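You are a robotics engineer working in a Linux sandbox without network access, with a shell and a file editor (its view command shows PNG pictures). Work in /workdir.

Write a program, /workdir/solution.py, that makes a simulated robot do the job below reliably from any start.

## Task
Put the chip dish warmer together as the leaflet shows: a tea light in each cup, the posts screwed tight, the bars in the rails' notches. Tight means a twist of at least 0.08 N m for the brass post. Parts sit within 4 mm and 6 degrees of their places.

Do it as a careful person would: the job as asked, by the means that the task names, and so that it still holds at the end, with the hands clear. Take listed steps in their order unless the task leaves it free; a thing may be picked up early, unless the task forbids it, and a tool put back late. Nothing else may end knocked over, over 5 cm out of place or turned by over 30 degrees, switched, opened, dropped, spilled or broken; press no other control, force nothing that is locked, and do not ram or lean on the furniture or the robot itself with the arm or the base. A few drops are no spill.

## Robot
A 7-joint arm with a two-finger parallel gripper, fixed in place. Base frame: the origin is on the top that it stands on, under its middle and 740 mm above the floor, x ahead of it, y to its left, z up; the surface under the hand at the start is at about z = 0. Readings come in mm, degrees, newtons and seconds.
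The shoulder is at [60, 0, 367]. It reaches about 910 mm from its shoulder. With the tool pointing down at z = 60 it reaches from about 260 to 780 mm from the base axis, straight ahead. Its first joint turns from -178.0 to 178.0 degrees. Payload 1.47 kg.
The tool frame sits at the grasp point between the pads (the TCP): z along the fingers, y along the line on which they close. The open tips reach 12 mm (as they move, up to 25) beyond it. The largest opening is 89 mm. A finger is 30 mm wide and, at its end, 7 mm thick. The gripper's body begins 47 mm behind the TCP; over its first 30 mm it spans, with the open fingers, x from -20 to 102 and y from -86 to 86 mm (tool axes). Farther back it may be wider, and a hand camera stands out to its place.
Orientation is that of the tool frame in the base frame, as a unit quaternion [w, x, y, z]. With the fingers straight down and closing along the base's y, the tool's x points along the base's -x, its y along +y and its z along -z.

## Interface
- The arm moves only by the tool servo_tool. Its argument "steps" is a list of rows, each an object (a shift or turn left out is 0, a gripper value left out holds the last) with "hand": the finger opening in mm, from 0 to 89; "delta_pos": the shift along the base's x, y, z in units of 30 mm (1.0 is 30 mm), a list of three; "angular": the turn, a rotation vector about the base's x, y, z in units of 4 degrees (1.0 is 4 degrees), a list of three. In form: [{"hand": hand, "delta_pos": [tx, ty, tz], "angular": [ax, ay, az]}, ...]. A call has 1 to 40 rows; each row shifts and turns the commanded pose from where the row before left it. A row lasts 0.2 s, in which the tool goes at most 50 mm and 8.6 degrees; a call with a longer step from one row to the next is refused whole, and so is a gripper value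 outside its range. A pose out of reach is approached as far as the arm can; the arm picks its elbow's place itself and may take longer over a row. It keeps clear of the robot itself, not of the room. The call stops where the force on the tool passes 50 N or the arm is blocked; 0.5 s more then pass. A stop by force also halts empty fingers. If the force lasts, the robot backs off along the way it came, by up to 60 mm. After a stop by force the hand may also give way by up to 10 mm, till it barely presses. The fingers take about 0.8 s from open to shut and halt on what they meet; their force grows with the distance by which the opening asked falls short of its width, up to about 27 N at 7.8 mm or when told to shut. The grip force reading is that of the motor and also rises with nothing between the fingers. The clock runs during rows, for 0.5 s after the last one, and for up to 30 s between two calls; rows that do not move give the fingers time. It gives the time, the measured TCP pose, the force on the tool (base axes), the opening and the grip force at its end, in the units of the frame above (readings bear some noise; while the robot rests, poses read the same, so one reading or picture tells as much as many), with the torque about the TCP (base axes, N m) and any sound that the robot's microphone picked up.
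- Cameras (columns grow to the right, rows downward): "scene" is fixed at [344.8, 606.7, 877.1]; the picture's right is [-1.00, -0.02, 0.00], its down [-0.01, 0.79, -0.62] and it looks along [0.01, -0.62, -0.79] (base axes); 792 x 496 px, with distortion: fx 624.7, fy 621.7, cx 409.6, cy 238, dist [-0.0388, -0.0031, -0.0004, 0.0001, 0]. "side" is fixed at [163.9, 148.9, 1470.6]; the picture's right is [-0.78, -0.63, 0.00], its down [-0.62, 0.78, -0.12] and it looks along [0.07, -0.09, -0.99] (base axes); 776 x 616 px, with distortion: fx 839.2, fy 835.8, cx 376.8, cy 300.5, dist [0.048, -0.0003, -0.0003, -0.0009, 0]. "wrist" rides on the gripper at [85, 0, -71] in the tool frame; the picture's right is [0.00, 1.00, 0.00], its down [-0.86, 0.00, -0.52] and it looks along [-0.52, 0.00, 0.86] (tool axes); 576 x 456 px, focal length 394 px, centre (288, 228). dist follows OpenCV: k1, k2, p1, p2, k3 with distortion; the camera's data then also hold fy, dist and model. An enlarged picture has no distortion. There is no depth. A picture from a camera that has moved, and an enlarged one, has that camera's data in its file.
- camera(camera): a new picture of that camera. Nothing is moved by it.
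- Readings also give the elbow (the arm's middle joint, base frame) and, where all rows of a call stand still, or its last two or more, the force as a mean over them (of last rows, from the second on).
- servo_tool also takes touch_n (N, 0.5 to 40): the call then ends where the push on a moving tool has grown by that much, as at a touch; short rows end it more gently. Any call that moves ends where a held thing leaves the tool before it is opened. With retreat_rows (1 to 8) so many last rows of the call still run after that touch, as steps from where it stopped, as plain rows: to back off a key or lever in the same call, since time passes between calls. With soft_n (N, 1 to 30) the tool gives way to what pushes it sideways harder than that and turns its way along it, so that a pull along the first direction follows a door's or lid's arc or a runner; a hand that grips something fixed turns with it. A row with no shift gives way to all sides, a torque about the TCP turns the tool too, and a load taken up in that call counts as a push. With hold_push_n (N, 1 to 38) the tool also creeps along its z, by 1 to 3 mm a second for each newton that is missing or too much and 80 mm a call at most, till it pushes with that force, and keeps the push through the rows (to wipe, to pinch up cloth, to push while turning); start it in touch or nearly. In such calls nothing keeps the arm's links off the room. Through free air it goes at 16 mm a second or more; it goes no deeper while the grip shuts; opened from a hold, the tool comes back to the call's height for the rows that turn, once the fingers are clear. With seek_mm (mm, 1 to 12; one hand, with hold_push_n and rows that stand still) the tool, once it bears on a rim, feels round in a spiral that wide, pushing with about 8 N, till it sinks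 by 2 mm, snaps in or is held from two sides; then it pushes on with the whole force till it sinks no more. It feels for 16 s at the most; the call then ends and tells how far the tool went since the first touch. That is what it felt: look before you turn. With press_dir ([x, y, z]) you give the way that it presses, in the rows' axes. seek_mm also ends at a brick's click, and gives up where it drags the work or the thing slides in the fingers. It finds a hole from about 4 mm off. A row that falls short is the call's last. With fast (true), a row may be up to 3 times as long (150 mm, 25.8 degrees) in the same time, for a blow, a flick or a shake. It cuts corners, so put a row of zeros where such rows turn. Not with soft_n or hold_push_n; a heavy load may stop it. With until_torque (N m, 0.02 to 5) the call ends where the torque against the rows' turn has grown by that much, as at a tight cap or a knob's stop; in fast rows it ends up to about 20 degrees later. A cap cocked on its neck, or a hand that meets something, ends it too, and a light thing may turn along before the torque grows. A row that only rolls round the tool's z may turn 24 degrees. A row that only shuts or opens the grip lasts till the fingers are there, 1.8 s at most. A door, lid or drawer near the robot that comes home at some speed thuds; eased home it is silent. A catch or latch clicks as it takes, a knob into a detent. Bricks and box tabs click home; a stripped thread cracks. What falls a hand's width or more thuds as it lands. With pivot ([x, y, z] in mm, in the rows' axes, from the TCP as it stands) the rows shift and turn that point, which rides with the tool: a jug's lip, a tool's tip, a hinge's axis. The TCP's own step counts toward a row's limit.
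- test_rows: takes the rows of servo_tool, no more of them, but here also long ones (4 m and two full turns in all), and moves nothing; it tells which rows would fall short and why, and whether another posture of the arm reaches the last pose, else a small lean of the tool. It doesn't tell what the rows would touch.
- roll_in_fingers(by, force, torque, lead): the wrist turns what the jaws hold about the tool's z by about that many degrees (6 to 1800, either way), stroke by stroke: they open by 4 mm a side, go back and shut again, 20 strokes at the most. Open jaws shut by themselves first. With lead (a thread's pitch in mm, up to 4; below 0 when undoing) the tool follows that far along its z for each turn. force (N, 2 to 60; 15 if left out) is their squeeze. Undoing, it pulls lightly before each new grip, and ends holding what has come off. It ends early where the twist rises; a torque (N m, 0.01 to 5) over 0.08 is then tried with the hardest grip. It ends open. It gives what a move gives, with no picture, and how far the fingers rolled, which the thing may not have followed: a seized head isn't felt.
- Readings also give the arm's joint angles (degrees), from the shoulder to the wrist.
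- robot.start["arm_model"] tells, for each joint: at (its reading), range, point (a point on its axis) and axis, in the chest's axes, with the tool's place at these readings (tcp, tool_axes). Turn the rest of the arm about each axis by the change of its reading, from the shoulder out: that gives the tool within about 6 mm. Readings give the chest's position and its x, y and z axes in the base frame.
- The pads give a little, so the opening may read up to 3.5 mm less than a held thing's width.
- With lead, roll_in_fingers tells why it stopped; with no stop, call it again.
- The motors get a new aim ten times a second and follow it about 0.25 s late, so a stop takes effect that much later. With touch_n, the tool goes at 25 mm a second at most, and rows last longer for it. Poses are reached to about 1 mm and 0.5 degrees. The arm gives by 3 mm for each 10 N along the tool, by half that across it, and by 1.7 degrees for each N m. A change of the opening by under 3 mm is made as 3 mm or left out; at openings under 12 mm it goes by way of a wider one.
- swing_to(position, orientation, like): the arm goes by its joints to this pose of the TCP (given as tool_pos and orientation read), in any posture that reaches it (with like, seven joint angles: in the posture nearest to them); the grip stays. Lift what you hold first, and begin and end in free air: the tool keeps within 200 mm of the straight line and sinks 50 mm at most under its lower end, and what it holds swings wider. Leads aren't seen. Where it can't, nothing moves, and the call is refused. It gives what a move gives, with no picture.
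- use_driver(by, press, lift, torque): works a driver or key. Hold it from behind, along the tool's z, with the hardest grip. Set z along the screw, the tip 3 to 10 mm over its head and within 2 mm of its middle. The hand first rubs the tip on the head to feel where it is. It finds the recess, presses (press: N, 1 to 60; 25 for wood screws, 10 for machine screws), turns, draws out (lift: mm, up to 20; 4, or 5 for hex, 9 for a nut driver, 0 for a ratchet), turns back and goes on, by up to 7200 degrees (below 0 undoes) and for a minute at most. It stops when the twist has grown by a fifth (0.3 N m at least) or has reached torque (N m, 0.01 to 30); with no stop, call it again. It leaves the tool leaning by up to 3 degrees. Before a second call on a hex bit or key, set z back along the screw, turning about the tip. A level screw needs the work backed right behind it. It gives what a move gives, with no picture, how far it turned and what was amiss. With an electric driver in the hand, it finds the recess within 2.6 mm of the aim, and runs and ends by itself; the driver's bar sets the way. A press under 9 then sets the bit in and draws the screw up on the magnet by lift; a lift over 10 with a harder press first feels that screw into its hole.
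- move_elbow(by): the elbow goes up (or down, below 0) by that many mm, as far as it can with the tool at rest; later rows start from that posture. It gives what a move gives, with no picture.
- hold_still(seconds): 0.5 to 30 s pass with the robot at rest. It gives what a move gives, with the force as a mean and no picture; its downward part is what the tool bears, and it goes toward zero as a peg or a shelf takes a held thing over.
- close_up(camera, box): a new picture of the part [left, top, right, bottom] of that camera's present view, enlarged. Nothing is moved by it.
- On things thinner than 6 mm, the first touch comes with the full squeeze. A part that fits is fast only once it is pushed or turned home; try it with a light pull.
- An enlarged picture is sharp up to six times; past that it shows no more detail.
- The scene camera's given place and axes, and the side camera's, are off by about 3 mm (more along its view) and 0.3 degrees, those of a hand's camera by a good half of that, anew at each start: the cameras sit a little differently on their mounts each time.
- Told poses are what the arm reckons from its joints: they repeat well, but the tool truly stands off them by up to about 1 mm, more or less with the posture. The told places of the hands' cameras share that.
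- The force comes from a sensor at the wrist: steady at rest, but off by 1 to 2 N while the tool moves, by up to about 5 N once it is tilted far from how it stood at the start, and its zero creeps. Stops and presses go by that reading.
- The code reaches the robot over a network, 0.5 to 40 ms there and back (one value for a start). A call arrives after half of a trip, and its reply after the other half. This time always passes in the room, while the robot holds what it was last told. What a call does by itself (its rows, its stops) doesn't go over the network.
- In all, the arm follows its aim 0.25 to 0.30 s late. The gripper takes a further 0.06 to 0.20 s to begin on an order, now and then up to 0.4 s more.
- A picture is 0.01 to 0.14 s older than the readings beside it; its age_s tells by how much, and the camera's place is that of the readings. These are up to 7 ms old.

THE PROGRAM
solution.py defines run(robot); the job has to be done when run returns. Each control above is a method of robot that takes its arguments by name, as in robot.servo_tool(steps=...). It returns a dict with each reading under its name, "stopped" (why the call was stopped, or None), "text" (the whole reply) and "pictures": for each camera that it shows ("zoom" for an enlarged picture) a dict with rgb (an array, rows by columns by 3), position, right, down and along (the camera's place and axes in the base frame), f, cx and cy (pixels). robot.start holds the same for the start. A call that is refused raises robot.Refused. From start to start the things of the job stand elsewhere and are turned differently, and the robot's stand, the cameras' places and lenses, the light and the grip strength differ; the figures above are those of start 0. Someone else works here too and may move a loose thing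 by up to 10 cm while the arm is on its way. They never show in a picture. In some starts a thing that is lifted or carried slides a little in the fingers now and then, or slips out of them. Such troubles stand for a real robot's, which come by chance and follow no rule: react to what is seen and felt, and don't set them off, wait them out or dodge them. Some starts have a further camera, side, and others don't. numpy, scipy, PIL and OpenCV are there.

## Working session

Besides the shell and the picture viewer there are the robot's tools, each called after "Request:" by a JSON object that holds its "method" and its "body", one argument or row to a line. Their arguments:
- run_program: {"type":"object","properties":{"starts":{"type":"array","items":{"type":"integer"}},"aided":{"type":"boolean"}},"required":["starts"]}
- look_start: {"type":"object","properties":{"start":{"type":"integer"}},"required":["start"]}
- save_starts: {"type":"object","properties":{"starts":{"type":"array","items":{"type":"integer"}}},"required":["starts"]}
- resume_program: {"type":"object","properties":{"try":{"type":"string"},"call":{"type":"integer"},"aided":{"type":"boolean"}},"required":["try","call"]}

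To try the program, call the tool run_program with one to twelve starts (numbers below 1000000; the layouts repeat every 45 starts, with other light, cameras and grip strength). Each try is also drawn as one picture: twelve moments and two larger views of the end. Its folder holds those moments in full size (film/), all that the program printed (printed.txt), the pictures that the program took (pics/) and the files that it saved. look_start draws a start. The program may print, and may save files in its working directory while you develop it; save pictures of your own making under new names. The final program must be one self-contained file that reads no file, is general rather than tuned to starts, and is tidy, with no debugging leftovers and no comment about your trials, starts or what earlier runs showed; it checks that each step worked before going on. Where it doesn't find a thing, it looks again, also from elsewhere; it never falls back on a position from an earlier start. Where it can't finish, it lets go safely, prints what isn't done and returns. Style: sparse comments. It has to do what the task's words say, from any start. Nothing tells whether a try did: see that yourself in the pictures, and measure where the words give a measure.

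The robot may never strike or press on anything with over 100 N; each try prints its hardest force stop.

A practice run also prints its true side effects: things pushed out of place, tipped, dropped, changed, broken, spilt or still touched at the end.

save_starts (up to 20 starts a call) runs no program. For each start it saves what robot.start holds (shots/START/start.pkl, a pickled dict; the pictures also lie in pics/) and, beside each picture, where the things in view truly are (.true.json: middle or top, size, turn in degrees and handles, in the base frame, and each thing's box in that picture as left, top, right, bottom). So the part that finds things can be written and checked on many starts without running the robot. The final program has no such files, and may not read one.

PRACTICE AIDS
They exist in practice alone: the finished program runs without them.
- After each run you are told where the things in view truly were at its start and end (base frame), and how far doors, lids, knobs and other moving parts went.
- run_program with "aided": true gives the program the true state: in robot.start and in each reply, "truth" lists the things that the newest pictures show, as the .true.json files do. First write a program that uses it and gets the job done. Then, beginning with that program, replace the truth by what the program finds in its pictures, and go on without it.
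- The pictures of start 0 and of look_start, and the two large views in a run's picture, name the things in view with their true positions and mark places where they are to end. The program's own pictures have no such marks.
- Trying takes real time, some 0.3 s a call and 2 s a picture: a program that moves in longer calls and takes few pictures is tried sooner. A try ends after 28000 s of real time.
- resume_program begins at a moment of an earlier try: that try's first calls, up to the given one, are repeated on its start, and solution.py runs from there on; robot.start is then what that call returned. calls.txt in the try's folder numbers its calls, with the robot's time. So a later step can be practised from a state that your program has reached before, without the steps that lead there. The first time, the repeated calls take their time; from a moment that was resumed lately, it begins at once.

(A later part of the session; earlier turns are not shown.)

```bash
cd /workdir; for d in runs/058_*; do echo == $d; grep -h "DROP\|MISS \|FOUND\|GHOST\|Trying\|Stopping\|assembled\|installed" $d/log.txt | grep -v "again: drop" | cut -c1-110 | head -40; done
```

```text
== runs/058_start126
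  #53 DROP cup [ 40. -62.  49.]
  #96 DROP tea light [-60.  -0.  80.]
  #106 MISS tea light [-39. -33.  17.] tilt 28 e 8.3 cpu 0
  #106 GHOST tea light [-38. -36.   9.]
  #251 DROP post [-108.  -56.   88.]
  #261 FOUND tea light [-60.   3.  20.] tilt 24 e 7.4 cpu 1
  #261 FOUND post [-92. -94.  19.] tilt 0 e 0.6 cpu 1
  #357 DROP rail [-81.   5. 135.]
  #366 MISS tea light [-21.  50.  19.] tilt 90 e 54.6 cpu 4
  #366 MISS rail [-125.  -23.   11.] tilt 90 e 50.9 cpu 4
  #366 GHOST rail [-75. -33.  11.]
 Trying again: no way to move the rail.
  #374 MISS tea light [-21.  50.  19.] tilt 90 e 54.8 cpu 0
  #374 MISS rail [-125.  -23.   11.] tilt 90 e 50.9 cpu 0
  #374 GHOST rail [-75. -33.  11.]
 Trying again: no way to move the rail.
  #382 MISS tea light [-21.  50.  19.] tilt 90 e 55.1 cpu 0
  #382 MISS rail [-125.  -22.   11.] tilt 90 e 50.9 cpu 0
  #382 GHOST rail [-75. -32.  11.]
 Trying again: no way to move the rail.
  #390 MISS tea light [-21.  50.  19.] tilt 90 e 54.7 cpu 0
  #390 MISS rail [-125.  -23.   11.] tilt 90 e 50.9 cpu 0
  #390 GHOST rail [-75. -33.  11.]
 Trying again: no way to move the rail.
  #398 MISS tea light [-21.  50.  19.] tilt 90 e 54.4 cpu 0
  #398 MISS rail [-125.  -23.   11.] tilt 90 e 50.9 cpu 0
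  #398 GHOST rail [-75. -33.  11.]
 Trying again: no way to move the rail.
  #406 MISS tea light [-21.  50.  19.] tilt 90 e 54.2 cpu 0
  #406 MISS rail [-125.  -24.   11.] tilt 90 e 50.9 cpu 0
  #406 GHOST rail [-75. -33.  11.]
 Trying again: no way to move the rail.
  #414 MISS tea light [-21.  50.  19.] tilt 90 e 54.2 cpu 0
  #414 MISS rail [-125.  -24.   11.] tilt 90 e 50.9 cpu 0
  #414 GHOST rail [-75. -33.  11.]
 Trying again: no way to move the rail.
  #422 MISS tea light [-21.  50.  19.] tilt 90 e 54.8 cpu 0
  #422 MISS rail [-125.  -23.   11.] tilt 90 e 50.9 cpu 0
  #422 GHOST rail [-75. -33.  11.]
 Trying again: no way to move the rail.
== runs/058_start129
  #60 DROP cup [104. -66.  59.]
  #89 DROP tea light [119. -80.  80.]
  #245 DROP post [-117.  -84.   89.]
  #386 DROP rail [-60.  28. 135.]
  #395 MISS rail [-106.   32.   13.] tilt 46 e 14.7 cpu 4
  #395 GHOST rail [-118.   24.   11.]
 Trying again: the rail is not where it was.
  #413 FOUND rail [-83.  30.  10.] tilt 14 e 6.1 cpu 4
  #452 DROP bar [-70.   6. 128.]
  #481 DROP bar [-16.   0. 132.]
  #490 FOUND bar [-73.  21.  70.] tilt 47 e 4.7 cpu 7
 Trying again: stopped in row 4: the held thing left the tool; the commanded pose is now th
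  #506 MISS bar [-73.  22.  70.] tilt 43 e 53.2 cpu 7
 Trying again: stopped in row 4: the force on the tool changed by as much as was asked; the
  #560 MISS bar [-74.  22.  71.] tilt 38 e 54.5 cpu 7
 Trying again: stopped in row 4: the force on the tool changed by as much as was asked; the
  #584 MISS bar [-74.  22.  70.] tilt 39 e 54.0 cpu 7
 Trying again: stopped in row 4: the force on the tool changed by as much as was asked; the
  #606 FOUND bar [-74.  21.  71.] tilt 40 e 0.7 cpu 7
 Trying again: the grip missed the bar.
  #621 MISS bar [-75.  21.  71.] tilt 51 e 54.3 cpu 7
 Trying again: stopped in row 4: the force on the tool changed by as much as was asked; the
  #645 MISS bar [-75.  21.  71.] tilt 49 e 54.2 cpu 6
 Trying again: stopped in row 4: the force on the tool changed by as much as was asked; the
  #667 MISS bar [-75.  21.  71.] tilt 46 e 54.1 cpu 6
 Trying again: stopped in row 4: the force on the tool changed by as much as was asked; the
  #691 MISS bar [-75.  21.  71.] tilt 45 e 54.2 cpu 6
 Trying again: stopped in row 4: the force on the tool changed by as much as was asked; the
  #713 MISS bar [-75.  21.  71.] tilt 45 e 54.2 cpu 7
 Trying again: stopped in row 4: the force on the tool changed by as much as was asked; the
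  #737 MISS bar [-75.  21.  71.] tilt 45 e 54.3 cpu 6
 Trying again: stopped in row 4: the force on the tool changed by as much as was asked; the
  #760 MISS bar [-74.  21.  71.] tilt 45 e 54.0 cpu 6
Stopping: too many setbacks.
Not installed: 2 x bar.
== runs/058_start130
  #50 DROP cup [60.  0. 58.]
  #60 FOUND cup [104. -38.  14.] tilt 19 e 5.4 cpu 2
  #78 DROP tea light [ 13. -64.  66.]
  #88 FOUND tea light [ 65. -93.   2.] tilt 26 e 6.6 cpu 0
  #195 DROP post [108.  56.  88.]
  #205 FOUND tea light [60.  1. 20.] tilt 26 e 6.6 cpu 2
  #205 FOUND post [148.  29.  19.] tilt 0 e 1.0 cpu 2
  #205 MISS post [224. 126. -12.] tilt 86 e 106.0 cpu 2
  #205 GHOST post [261.  18.  -3.]
 Trying again: no way to take the post.
  #247 FOUND tea light [60.  1. 20.] tilt 25 e 6.6 cpu 1
  #345 DROP rail [-112.   -7.  133.]
  #354 FOUND tea light [60.  1. 20.] tilt 24 e 6.7 cpu 5
  #354 FOUND rail [-156.  -23.    5.] tilt 5 e 4.2 cpu 5
 Trying again: the plate is not where it was.
  #379 FOUND cup [-52.  -0.   7.] tilt 0 e 7.9 cpu 0
  #379 MISS tea light [67.  1. 20.] tilt 24 e 9.5 cpu 0
  #379 FOUND cup [68. -1.  7.] tilt 0 e 7.8 cpu 0
  #379 FOUND tea light [ 7. -1. 14.] tilt 0 e 7.0 cpu 0
  #379 FOUND cup [ 7. -1.  7.] tilt 0 e 7.0 cpu 0
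  #379 MISS tea light [-52.   1.  14.] tilt 0 e 8.4 cpu 0
  #379 FOUND rail [225. -66.  -6.] tilt 0 e 7.9 cpu 0
  #379 MISS rail [ 14. -91.  35.] tilt 14 e 44.2 cpu 0
  #379 FOUND post [116.  54.  33.] tilt 0 e 7.7 cpu 0
  #379 FOUND post [115. -57.  33.] tilt 0 e 7.4 cpu 0
  #379 FOUND post [-101.  -56.   33.] tilt 0 e 7.2 cpu 0
  #379 FOUND post [-101.   56.   33.] tilt 0 e 7.5 cpu 0
 Trying again: the bar doesn't sit right.
  #425 MISS cup [-51.  -0.   7.] tilt 0 e 9.1 cpu 0
  #425 MISS tea light [68.  1. 20.] tilt 23 e 10.4 cpu 0
  #425 MISS cup [69. -1.  7.] tilt 0 e 9.0 cpu 0
  #425 MISS tea light [ 8. -1. 14.] tilt 0 e 8.2 cpu 0
  #425 MISS cup [ 8. -1.  7.] tilt 0 e 8.2 cpu 0
  #425 MISS tea light [-51.   1.  14.] tilt 0 e 9.6 cpu 0
  #425 FOUND rail [ 7. 55. 58.] tilt 0 e 7.2 cpu 0
  #425 MISS rail [ 16. -91.  35.] tilt 14 e 44.4 cpu 0
  #425 MISS bar [-19.  -0.  44.] tilt 28 e 23.3 cpu 0
  #425 MISS post [117.  55.  33.] tilt 0 e 8.8 cpu 0
  #425 MISS post [116. -57.  33.] tilt 0 e 8.6 cpu 0
  #425 MISS post [-100.  -56.   33.] tilt 0 e 8.4 cpu 0
== runs/058_start134
  #55 DROP cup [ 38. -56.  53.]
  #65 FOUND cup [ 75. -97.   0.] tilt 20 e 5.0 cpu 0
  #65 MISS rail [-298.   42.   -6.] tilt 0 e 31.5 cpu 0
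  #120 DROP tea light [60. -0. 74.]
  #130 FOUND tea light [106. -37.  15.] tilt 22 e 5.9 cpu 0
  #130 MISS rail [-298.   41.   -6.] tilt 0 e 31.5 cpu 0
  #165 DROP post [108. -56.  89.]
  #175 MISS rail [-298.   42.   -6.] tilt 0 e 31.5 cpu 1
 Trying again: the rail is not where it was.
  #365 DROP rail [-14. -56. 134.]
 Trying again: no way to move the rail.
 Trying again: no way to move the rail.
 Trying again: no way to move the rail.
 Trying again: no way to move the rail.
 Trying again: no way to move the rail.
 Trying again: no way to move the rail.
 Trying again: no way to move the rail.
 Trying again: the rail is not where it was.
  #454 MISS rail [ -54. -104.   -6.] tilt 180 e 96.4 cpu 11
  #460 FOUND rail [ -54. -104.   -6.] tilt 180 e 3.1 cpu 5
 Trying again: no way to move the rail.
  #468 FOUND rail [ -53. -104.   -6.] tilt 180 e 3.1 cpu 0
 Trying again: no way to move the rail.
Stopping: too many setbacks.
Not installed: 1 x rail, 4 x bar.
== runs/058_start136
  #64 DROP cup [108. -52.  52.]
  #74 FOUND tea light [389. -35.  -6.] tilt 33 e 3.6 cpu 0
  #91 DROP tea light [-44. -25.  80.]
  #101 FOUND tea light [388. -36.  -6.] tilt 33 e 3.6 cpu 0
  #101 FOUND tea light [-22. -59.  10.] tilt 0 e 1.7 cpu 0
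  #159 DROP post [108. -56.  88.]
  #169 FOUND post [150. -51.  19.] tilt 0 e 0.7 cpu 1
  #364 DROP rail [-74. -11. 134.]
  #373 MISS rail [-117.  -22.    9.] tilt 180 e 131.0 cpu 4
  #373 GHOST rail [-1. 51. 11.]
 Trying again: the rail is not where it was.
  #387 MISS rail [-117.  -22.    9.] tilt 180 e 9.0 cpu 4
  #387 GHOST rail [-108.  -23.    7.]
 Trying again: no way to move the rail.
  #395 MISS rail [-117.  -23.    9.] tilt 180 e 9.0 cpu 0
  #395 GHOST rail [-108.  -23.    7.]
 Trying again: no way to move the rail.
  #403 MISS rail [-117.  -23.    9.] tilt 180 e 9.0 cpu 0
  #403 GHOST rail [-108.  -24.    7.]
 Trying again: no way to move the rail.
  #411 MISS rail [-117.  -22.    9.] tilt 180 e 9.0 cpu 0
  #411 GHOST rail [-108.  -23.    7.]
 Trying again: no way to move the rail.
  #419 MISS rail [-117.  -22.    9.] tilt 180 e 9.0 cpu 0
  #419 GHOST rail [-108.  -23.    7.]
 Trying again: no way to move the rail.
  #427 MISS rail [-116.  -22.    9.] tilt 180 e 9.0 cpu 0
  #427 GHOST rail [-108.  -23.    7.]
 Trying again: no way to move the rail.
  #435 MISS rail [-117.  -22.    9.] tilt 180 e 9.0 cpu 0
  #435 GHOST rail [-108.  -23.    7.]
 Trying again: no way to move the rail.
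  #443 MISS rail [-117.  -22.    9.] tilt 180 e 9.0 cpu 0
  #443 GHOST rail [-108.  -23.    7.]
 Trying again: no way to move the rail.
  #452 MISS rail [-117.  -22.    9.] tilt 180 e 9.0 cpu 0
  #452 GHOST rail [-108.  -23.    7.]
Stopping: too many setbacks.
Not installed: 1 x rail, 4 x bar.
== runs/058_start137
  #44 DROP cup [  3. -21.  52.]
  #54 FOUND cup [ 13. -58.   7.] tilt 0 e 0.7 cpu 0
  #108 DROP tea light [60.  1. 75.]
  #184 DROP post [108.  56.  88.]
  #312 DROP rail [ -0. -56. 121.]
 Trying again: no way to take the rail.
 Trying again: no way to take the rail.
 Trying again: no way to take the rail.
 Trying again: no way to take the rail.
  #488 DROP bar [-112.   20.  129.]
  #554 DROP bar [-29. -28. 129.]
  #563 MISS bar [-98. -29.  73.] tilt 38 e 37.6 cpu 6
  #569 MISS bar [-98. -29.  73.] tilt 38 e 37.6 cpu 7
 Trying again: no way to move the bar.
  #579 MISS bar [-98. -29.  73.] tilt 38 e 37.8 cpu 0
  #579 GHOST bar [-130.  -24.   -5.]
 Trying again: the bar is not where it was.
  #590 MISS bar [-97. -30.  73.] tilt 47 e 38.0 cpu 5
  #596 MISS bar [-97. -30.  73.] tilt 47 e 38.0 cpu 6
 Trying again: no way to move the bar.
  #606 MISS bar [-97. -31.  73.] tilt 47 e 38.3 cpu 0
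  #606 GHOST bar [-130.  -26.   -4.]
 Trying again: the bar is not where it was.
  #617 MISS bar [-97. -30.  73.] tilt 49 e 38.4 cpu 5
  #623 FOUND bar [-97. -30.  73.] tilt 49 e 6.3 cpu 6
 Trying again: stopped in row 10: the force on the tool changed by as much as was asked; th
  #644 MISS bar [-98. -30.  73.] tilt 55 e 38.0 cpu 6
  #650 FOUND bar [-98. -30.  73.] tilt 55 e 3.0 cpu 6
 Trying again: no way to take the bar.
  #664 MISS bar [-98. -30.  73.] tilt 55 e 38.5 cpu 0
  #664 GHOST bar [-100.   24.   45.]
 Trying again: stopped in row 3: the held thing left the tool; the commanded pose is now th
  #687 MISS bar [-103.  -31.   72.] tilt 58 e 42.1 cpu 6
  #693 FOUND bar [-103.  -31.   72.] tilt 58 e 3.2 cpu 5
 Trying again: the bar is not where it was.
  #707 FOUND bar [-103.  -31.   72.] tilt 58 e 3.6 cpu 5
 Trying again: no way to take the bar.
  #719 MISS bar [-103.  -31.   72.] tilt 58 e 42.3 cpu 5
Stopping: too many setbacks.
Not installed: 1 x bar.
== runs/058_start139
  #58 DROP cup [61. -1. 57.]
  #68 FOUND cup [ 83. -29.  11.] tilt 7 e 0.5 cpu 0
  #68 MISS post [297.  99. -12.] tilt 90 e 15.7 cpu 0
  #68 GHOST post [282.  98. -13.]
  #95 DROP tea light [ 35. -40.  68.]
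  #105 FOUND tea light [ 45. -48.  11.] tilt 0 e 1.1 cpu 0
  #105 MISS post [298.  98. -12.] tilt 90 e 15.7 cpu 0
  #105 GHOST post [282.  97. -13.]
  #152 DROP post [108. -56.  89.]
  #162 MISS post [296.  99. -13.] tilt 90 e 15.7 cpu 2
  #162 GHOST post [281.  98. -13.]
 Trying again: the post is not where it was.
 Trying again: the post won't tighten.
  #348 FOUND post [-108.   56.   33.] tilt 0 e 0.9 cpu 2
  #373 DROP rail [-94.  20. 135.]
  #382 MISS rail [-137.   16.   19.] tilt 12 e 50.9 cpu 19
  #382 GHOST rail [-186.   25.    8.]
 Trying again: the rail doesn't sit right.
  #403 MISS rail [53. 56. 53.] tilt 21 e 124.4 cpu 31
  #409 MISS rail [53. 56. 53.] tilt 21 e 124.4 cpu 23
 Trying again: no way to move the rail.
  #423 MISS rail [53. 56. 53.] tilt 21 e 85.5 cpu 0
  #423 GHOST rail [127.  61.  11.]
 Trying again: no way to move the rail.
  #431 MISS rail [53. 56. 53.] tilt 21 e 85.5 cpu 0
  #431 GHOST rail [127.  61.  11.]
 Trying again: no way to move the rail.
  #439 MISS rail [53. 56. 53.] tilt 21 e 85.5 cpu 0
  #439 GHOST rail [127.  61.  11.]
 Trying again: no way to move the rail.
  #447 MISS rail [53. 56. 53.] tilt 21 e 85.5 cpu 0
  #447 GHOST rail [127.  61.  11.]
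 Trying again: no way to move the rail.
  #455 MISS rail [53. 56. 53.] tilt 21 e 85.5 cpu 0
  #455 GHOST rail [127.  61.  11.]
 Trying again: no way to move the rail.
  #463 MISS rail [52. 56. 53.] tilt 21 e 85.5 cpu 0
  #463 GHOST rail [126.  61.  11.]
 Trying again: no way to move the rail.
  #471 MISS rail [52. 56. 53.] tilt 21 e 85.5 cpu 0
== runs/058_start146
  #46 DROP cup [ 94. -61.  74.]
  #56 MISS cup [140. -80.   1.] tilt 23 e 8.2 cpu 0
  #56 GHOST cup [142. -79.  -7.]
  #107 DROP tea light [136. -22.  55.]
  #240 DROP post [-108.  -56.   88.]
  #250 MISS post [-125. -115.   12.] tilt 41 e 17.1 cpu 1
  #250 GHOST post [-132. -118.   -3.]
 Trying again: no way to move the post.
  #305 MISS post [-126. -119.   10.] tilt 45 e 26.0 cpu 1
  #305 GHOST post [-115. -123.  -13.]
 Trying again: no way to move the post.
  #313 MISS post [-126. -118.   10.] tilt 45 e 9.5 cpu 1
  #313 GHOST post [-122. -112.   16.]
 Trying again: no way to take the post.
  #344 MISS post [-123. -126.    3.] tilt 54 e 77.3 cpu 4
  #350 MISS post [-123. -126.    3.] tilt 54 e 77.3 cpu 2
 Trying again: no way to move the post.
  #376 MISS post [-122. -126.    3.] tilt 54 e 77.5 cpu 4
  #382 MISS post [-122. -126.    3.] tilt 54 e 11.9 cpu 2
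  #382 GHOST post [-119. -118.   12.]
 Trying again: the post is not where it was.
  #392 MISS post [-122. -126.    3.] tilt 54 e 77.4 cpu 3
  #398 MISS post [-122. -126.    3.] tilt 54 e 12.7 cpu 2
  #398 GHOST post [-119. -117.   12.]
 Trying again: no way to take the post.
  #427 MISS post [-122. -126.    3.] tilt 54 e 77.3 cpu 5
  #433 MISS post [-122. -126.    3.] tilt 54 e 12.3 cpu 2
  #433 GHOST post [-120. -117.   11.]
 Trying again: the post is not where it was.
  #443 MISS post [-122. -126.    3.] tilt 54 e 77.3 cpu 4
  #449 MISS post [-122. -126.    3.] tilt 54 e 12.7 cpu 2
  #449 GHOST post [-119. -118.   12.]
 Trying again: the post is not where it was.
  #466 MISS post [-131. -123.    4.] tilt 57 e 76.4 cpu 4
  #472 MISS post [-131. -123.    4.] tilt 57 e 13.3 cpu 1
  #472 GHOST post [-126. -113.   11.]
 Trying again: no way to move the post.
  #488 MISS post [-129. -123.    3.] tilt 59 e 76.2 cpu 5
  #494 MISS post [-129. -123.    3.] tilt 59 e 14.2 cpu 2
  #494 GHOST post [-124. -113.   11.]
== runs/058_start158
  #53 DROP cup [137. -36.  73.]
  #89 DROP tea light [ 19. -31.  71.]
  #99 FOUND tea light [ 50. -71.  10.] tilt 0 e 1.2 cpu 0
  #285 DROP post [136. -24. 120.]
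  #330 DROP rail [-112.  -46.  130.]
  #339 FOUND rail [-137.  -13.    4.] tilt 174 e 5.0 cpu 4
  #339 FOUND bar [-160.  145.   -6.] tilt 0 e 7.3 cpu 4
 Trying again: the rail is not where it was.
  #365 MISS rail [-143.   -0.   -3.] tilt 177 e 8.6 cpu 20
  #365 MISS bar [-163.  147.   -6.] tilt 0 e 9.1 cpu 20
  #365 GHOST bar [-154.  145.   -5.]
  #365 GHOST rail [-145.    0.    5.]
 Trying again: no way to take the rail.
  #376 FOUND rail [-143.   -1.   -3.] tilt 177 e 3.5 cpu 17
  #376 MISS bar [-163.  146.   -6.] tilt 0 e 9.1 cpu 17
  #376 GHOST bar [-154.  144.   -5.]
 Trying again: the rail is not where it was.
  #389 MISS rail [-143.   -1.   -3.] tilt 177 e 8.6 cpu 21
  #389 MISS bar [-163.  146.   -6.] tilt 0 e 9.1 cpu 21
  #389 GHOST bar [-154.  144.   -5.]
  #389 GHOST rail [-144.   -1.    5.]
 Trying again: no way to take the rail.
  #402 FOUND rail [-142.   -1.   -3.] tilt 177 e 3.7 cpu 18
  #402 MISS bar [-162.  146.   -6.] tilt 0 e 9.1 cpu 18
  #402 GHOST bar [-153.  144.   -5.]
 Trying again: no way to take the rail.
  #416 FOUND rail [-141.   -2.   -3.] tilt 177 e 4.4 cpu 20
  #416 MISS bar [-205.  160.   -6.] tilt 0 e 44.7 cpu 20
  #416 GHOST bar [-153.  143.   -5.]
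 Trying again: no way to take the rail.
  #427 MISS rail [-142.   -2.   -3.] tilt 177 e 8.2 cpu 18
  #427 MISS bar [-206.  160.   -6.] tilt 0 e 44.7 cpu 18
  #427 GHOST bar [-154.  143.   -5.]
  #427 GHOST rail [-144.   -1.    5.]
 Trying again: no way to take the rail.
  #438 FOUND rail [-142.   -2.   -3.] tilt 177 e 7.7 cpu 18
  #438 MISS bar [-206.  160.   -6.] tilt 0 e 44.7 cpu 18
  #438 GHOST bar [-153.  143.   -5.]
 Trying again: no way to take the rail.
  #451 FOUND rail [-142.   -2.   -3.] tilt 177 e 3.5 cpu 17
== runs/058_start172
  #78 DROP cup [ 56. -46.  74.]
  #88 MISS cup [108. -85.   3.] tilt 29 e 11.2 cpu 0
  #88 GHOST cup [113. -84.  -7.]
  #129 DROP tea light [ 56. -32.  69.]
  #139 FOUND tea light [116. -46.  16.] tilt 27 e 7.1 cpu 0
 Trying again: stopped in row 12: the held thing left the tool; the commanded pose is now t
  #309 DROP post [-108.  -56.   88.]
  #319 FOUND post [-46. -87.  19.] tilt 0 e 1.3 cpu 1
  #420 DROP rail [-47.  10. 135.]
  #429 MISS rail [-86. -32.  10.] tilt 14 e 22.7 cpu 4
  #429 GHOST rail [-108.  -28.   11.]
 Trying again: no way to move the rail.
  #437 MISS rail [-86. -32.  10.] tilt 14 e 22.7 cpu 0
  #437 GHOST rail [-108.  -28.   11.]
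 Trying again: no way to move the rail.
  #445 MISS rail [-86. -32.  10.] tilt 14 e 22.7 cpu 0
  #445 GHOST rail [-108.  -28.   11.]
 Trying again: no way to move the rail.
  #453 MISS rail [-86. -32.  10.] tilt 14 e 22.7 cpu 0
  #453 GHOST rail [-108.  -28.   11.]
 Trying again: no way to move the rail.
  #461 MISS rail [-86. -32.  10.] tilt 14 e 22.7 cpu 0
  #461 GHOST rail [-108.  -28.   11.]
 Trying again: no way to move the rail.
  #469 MISS rail [-86. -32.  10.] tilt 14 e 22.7 cpu 0
  #469 GHOST rail [-108.  -27.   11.]
 Trying again: no way to move the rail.
  #477 MISS rail [-86. -32.  10.] tilt 14 e 22.7 cpu 0
  #477 GHOST rail [-108.  -28.   11.]
 Trying again: no way to move the rail.
  #485 MISS rail [-86. -32.  10.] tilt 14 e 22.7 cpu 0
  #485 GHOST rail [-108.  -27.   11.]
 Trying again: no way to move the rail.
  #494 MISS rail [-86. -32.  10.] tilt 14 e 22.7 cpu 0
  #494 GHOST rail [-108.  -28.   11.]
 Trying again: no way to move the rail.
  #502 MISS rail [-86. -32.  10.] tilt 14 e 22.7 cpu 0
  #502 GHOST rail [-108.  -28.   11.]
Stopping: too many setbacks.
Not installed: 1 x rail, 4 x bar.
```

```bash
cd /workdir && wc -l src/*.py && cat tools.py
```

```text
  109 src/a_geom.py
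   69 src/b_shapes.py
   78 src/c_parts.py
  254 src/d_vision.py
  118 src/e_room.py
  168 src/f_arm.py
  162 src/g_find.py
  248 src/h_plan.py
  289 src/i_handle.py
  293 src/j_job.py
 1788 total
import pickle, json, numpy as np, cv2
def load(s): return pickle.load(open(f'/workdir/shots/{s}/start.pkl','rb'))
def sheet(ims, cols, path, size=None):
    if size: ims=[cv2.resize(i,size,interpolation=cv2.INTER_AREA) for i in ims]
    h=max(i.shape[0] for i in ims); w=max(i.shape[1] for i in ims)
    rows=(len(ims)+cols-1)//cols
    out=np.zeros((rows*h,cols*w,3),np.uint8)
    for k,i in enumerate(ims):
        out[k//cols*h:k//cols*h+i.shape[0],k%cols*w:k%cols*w+i.shape[1]]=i
    cv2.imwrite(path,out[:,:,::-1])
def truth(s):
    T={}
    for c in ('scene','side','wrist'):
        for t in json.load(open(f'/workdir/shots/{s}/pics/000_{c}.true.json'))['things']:
            T[(t['name'],tuple(t['centre']))]=t
    return list(T.values())
def proj(p,P):
    d=np.asarray(P,float)-p['position']; z=d@p['along']; x=d@p['right']/z; y=d@p['down']/z
    if 'dist' in p:
        k1,k2,p1,p2,k3=p['dist']; r=x*x+y*y; g=1+r*(k1+r*(k2+r*k3))
        x,y=x*g+2*p1*x*y+p2*(r+2*x*x), y*g+p1*(r+2*y*y)+2*p2*x*y
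    return np.stack([p['f']*x+p['cx'],p.get('fy',p['f'])*y+p['cy']],-1)
def ortho(p,x0,x1,y0,y1,z,res):
    X,Y=np.meshgrid(np.arange(x0,x1,res),np.arange(y1,y0,-res))
    uv=proj(p,np.stack([X,Y,X*0+z],-1)).astype(np.float32)
    return cv2.remap(p['rgb'],uv[...,0],uv[...,1],cv2.INTER_LINEAR)
def loadpic(f):
    p={k:(np.array(v) if isinstance(v,list) else v) for k,v in json.load(open(f[:-4]+'.json')).items()}
    p['rgb']=cv2.imread(f)[:,:,::-1].copy(); return p
def ortho2(p,o,yaw,u0,u1,v0,v1,z,res,grid=10):
    U,V=np.meshgrid(np.arange(u0,u1,res),np.arange(v1,v0,-res)); c,s=np.cos(np.radians(yaw)),np.sin(np.radians(yaw))
    uv=proj(p,np.stack([o[0]+c*U-s*V,o[1]+s*U+c*V,U*0+z],-1)).astype(np.float32)
    im=cv2.remap(p['rgb'],uv[...,0],uv[...,1],cv2.INTER_LINEAR)
    if grid:
        for u in range(int(np.ceil(u0/grid))*grid,int(u1),grid):
            x=int(round((u-u0)/res)); cv2.line(im,(x,0),(x,8),(0,255,255),1)
            if u%(grid*2)==0: cv2.putText(im,str(u),(x-8,20),0,.35,(0,255,255),1)
        for v in range(int(np.ceil(v0/grid))*grid,int(v1),grid):
            y=int(round((v1-v)/res)); cv2.line(im,(0,y),(8,y),(0,255,255),1)
            if v%(grid*2)==0: cv2.putText(im,str(v),(10,y+4),0,.35,(0,255,255),1)
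    return im
def ray(p,u,v):
    d=p['along']+p['right']*(u-p['cx'])/p['f']+p['down']*(v-p['cy'])/p.get('fy',p['f']); return d/np.linalg.norm(d)
def tri(obs):
    A=np.zeros((3,3));b=np.zeros(3)
    for p,u,v in obs:
        d=ray(p,u,v); M=np.eye(3)-np.outer(d,d); A+=M; b+=M@p['position']
    return np.linalg.solve(A,b)
def onz(p,u,v,z):
    d=ray(p,u,v); return p['position']+d*(z-p['position'][2])/d[2]
def source(*names):
    import glob
    return ''.join(open(f).read() for f in sorted(glob.glob('/workdir/src/*.py')) if not names or f.split('/')[-1][0] in names)
def draw(G,im,view,shape,pose,col=(0,255,255),k=2,step=1.5):
    sp,n,o=G['outline'](shape,pose,view)
    for u,v in view.project(sp): cv2.circle(im,(int(((u+.5)*k-.5)*8),int(((v+.5)*k-.5)*8)),4,col,-1,cv2.LINE_AA,3)
def big(p,k=2,g=.7): return cv2.resize((255*(p['rgb']/255.)**g).astype(np.uint8),None,fx=k,fy=k,interpolation=cv2.INTER_CUBIC)
def build(*extra):
    open('/workdir/solution.py','w').write(source()+''.join(open('/workdir/'+e).read() for e in extra))
def sub(f,*pairs):
    f='/workdir/src/'+[x for x in __import__('os').listdir('/workdir/src') if x[0]==f][0] if len(f)==1 else f
    s=open(f).read()
    for a,b in zip(pairs[::2],pairs[1::2]):
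        assert s.count(a)==1,(f,a,s.count(a))
        s=s.replace(a,b)
    open(f,'w').write(s)
def resume(run,call,*extra):
    st=pickle.load(open(f'/workdir/runs/{run}/state{call}.pkl','rb'))
    open('/workdir/solution.py','w').write(source()+f'\nSTATE={st!r}\nCALL0={call}\n'+''.join(open('/workdir/'+e).read() for e in ('dev_hook.py',)+extra))
def shots(run,pick=None,cols=4,size=(480,380)):
    import glob
    fs=sorted(glob.glob(f'/workdir/runs/{run}/o[0-9]*.jpg'))
    if pick: fs=[f for f in fs if pick(int(f.split('/')[-1][1:5]))]
    sheet([cv2.imread(f)[:,:,::-1] for f in fs],cols,'/workdir/v/a.png',size); return len(fs)
```

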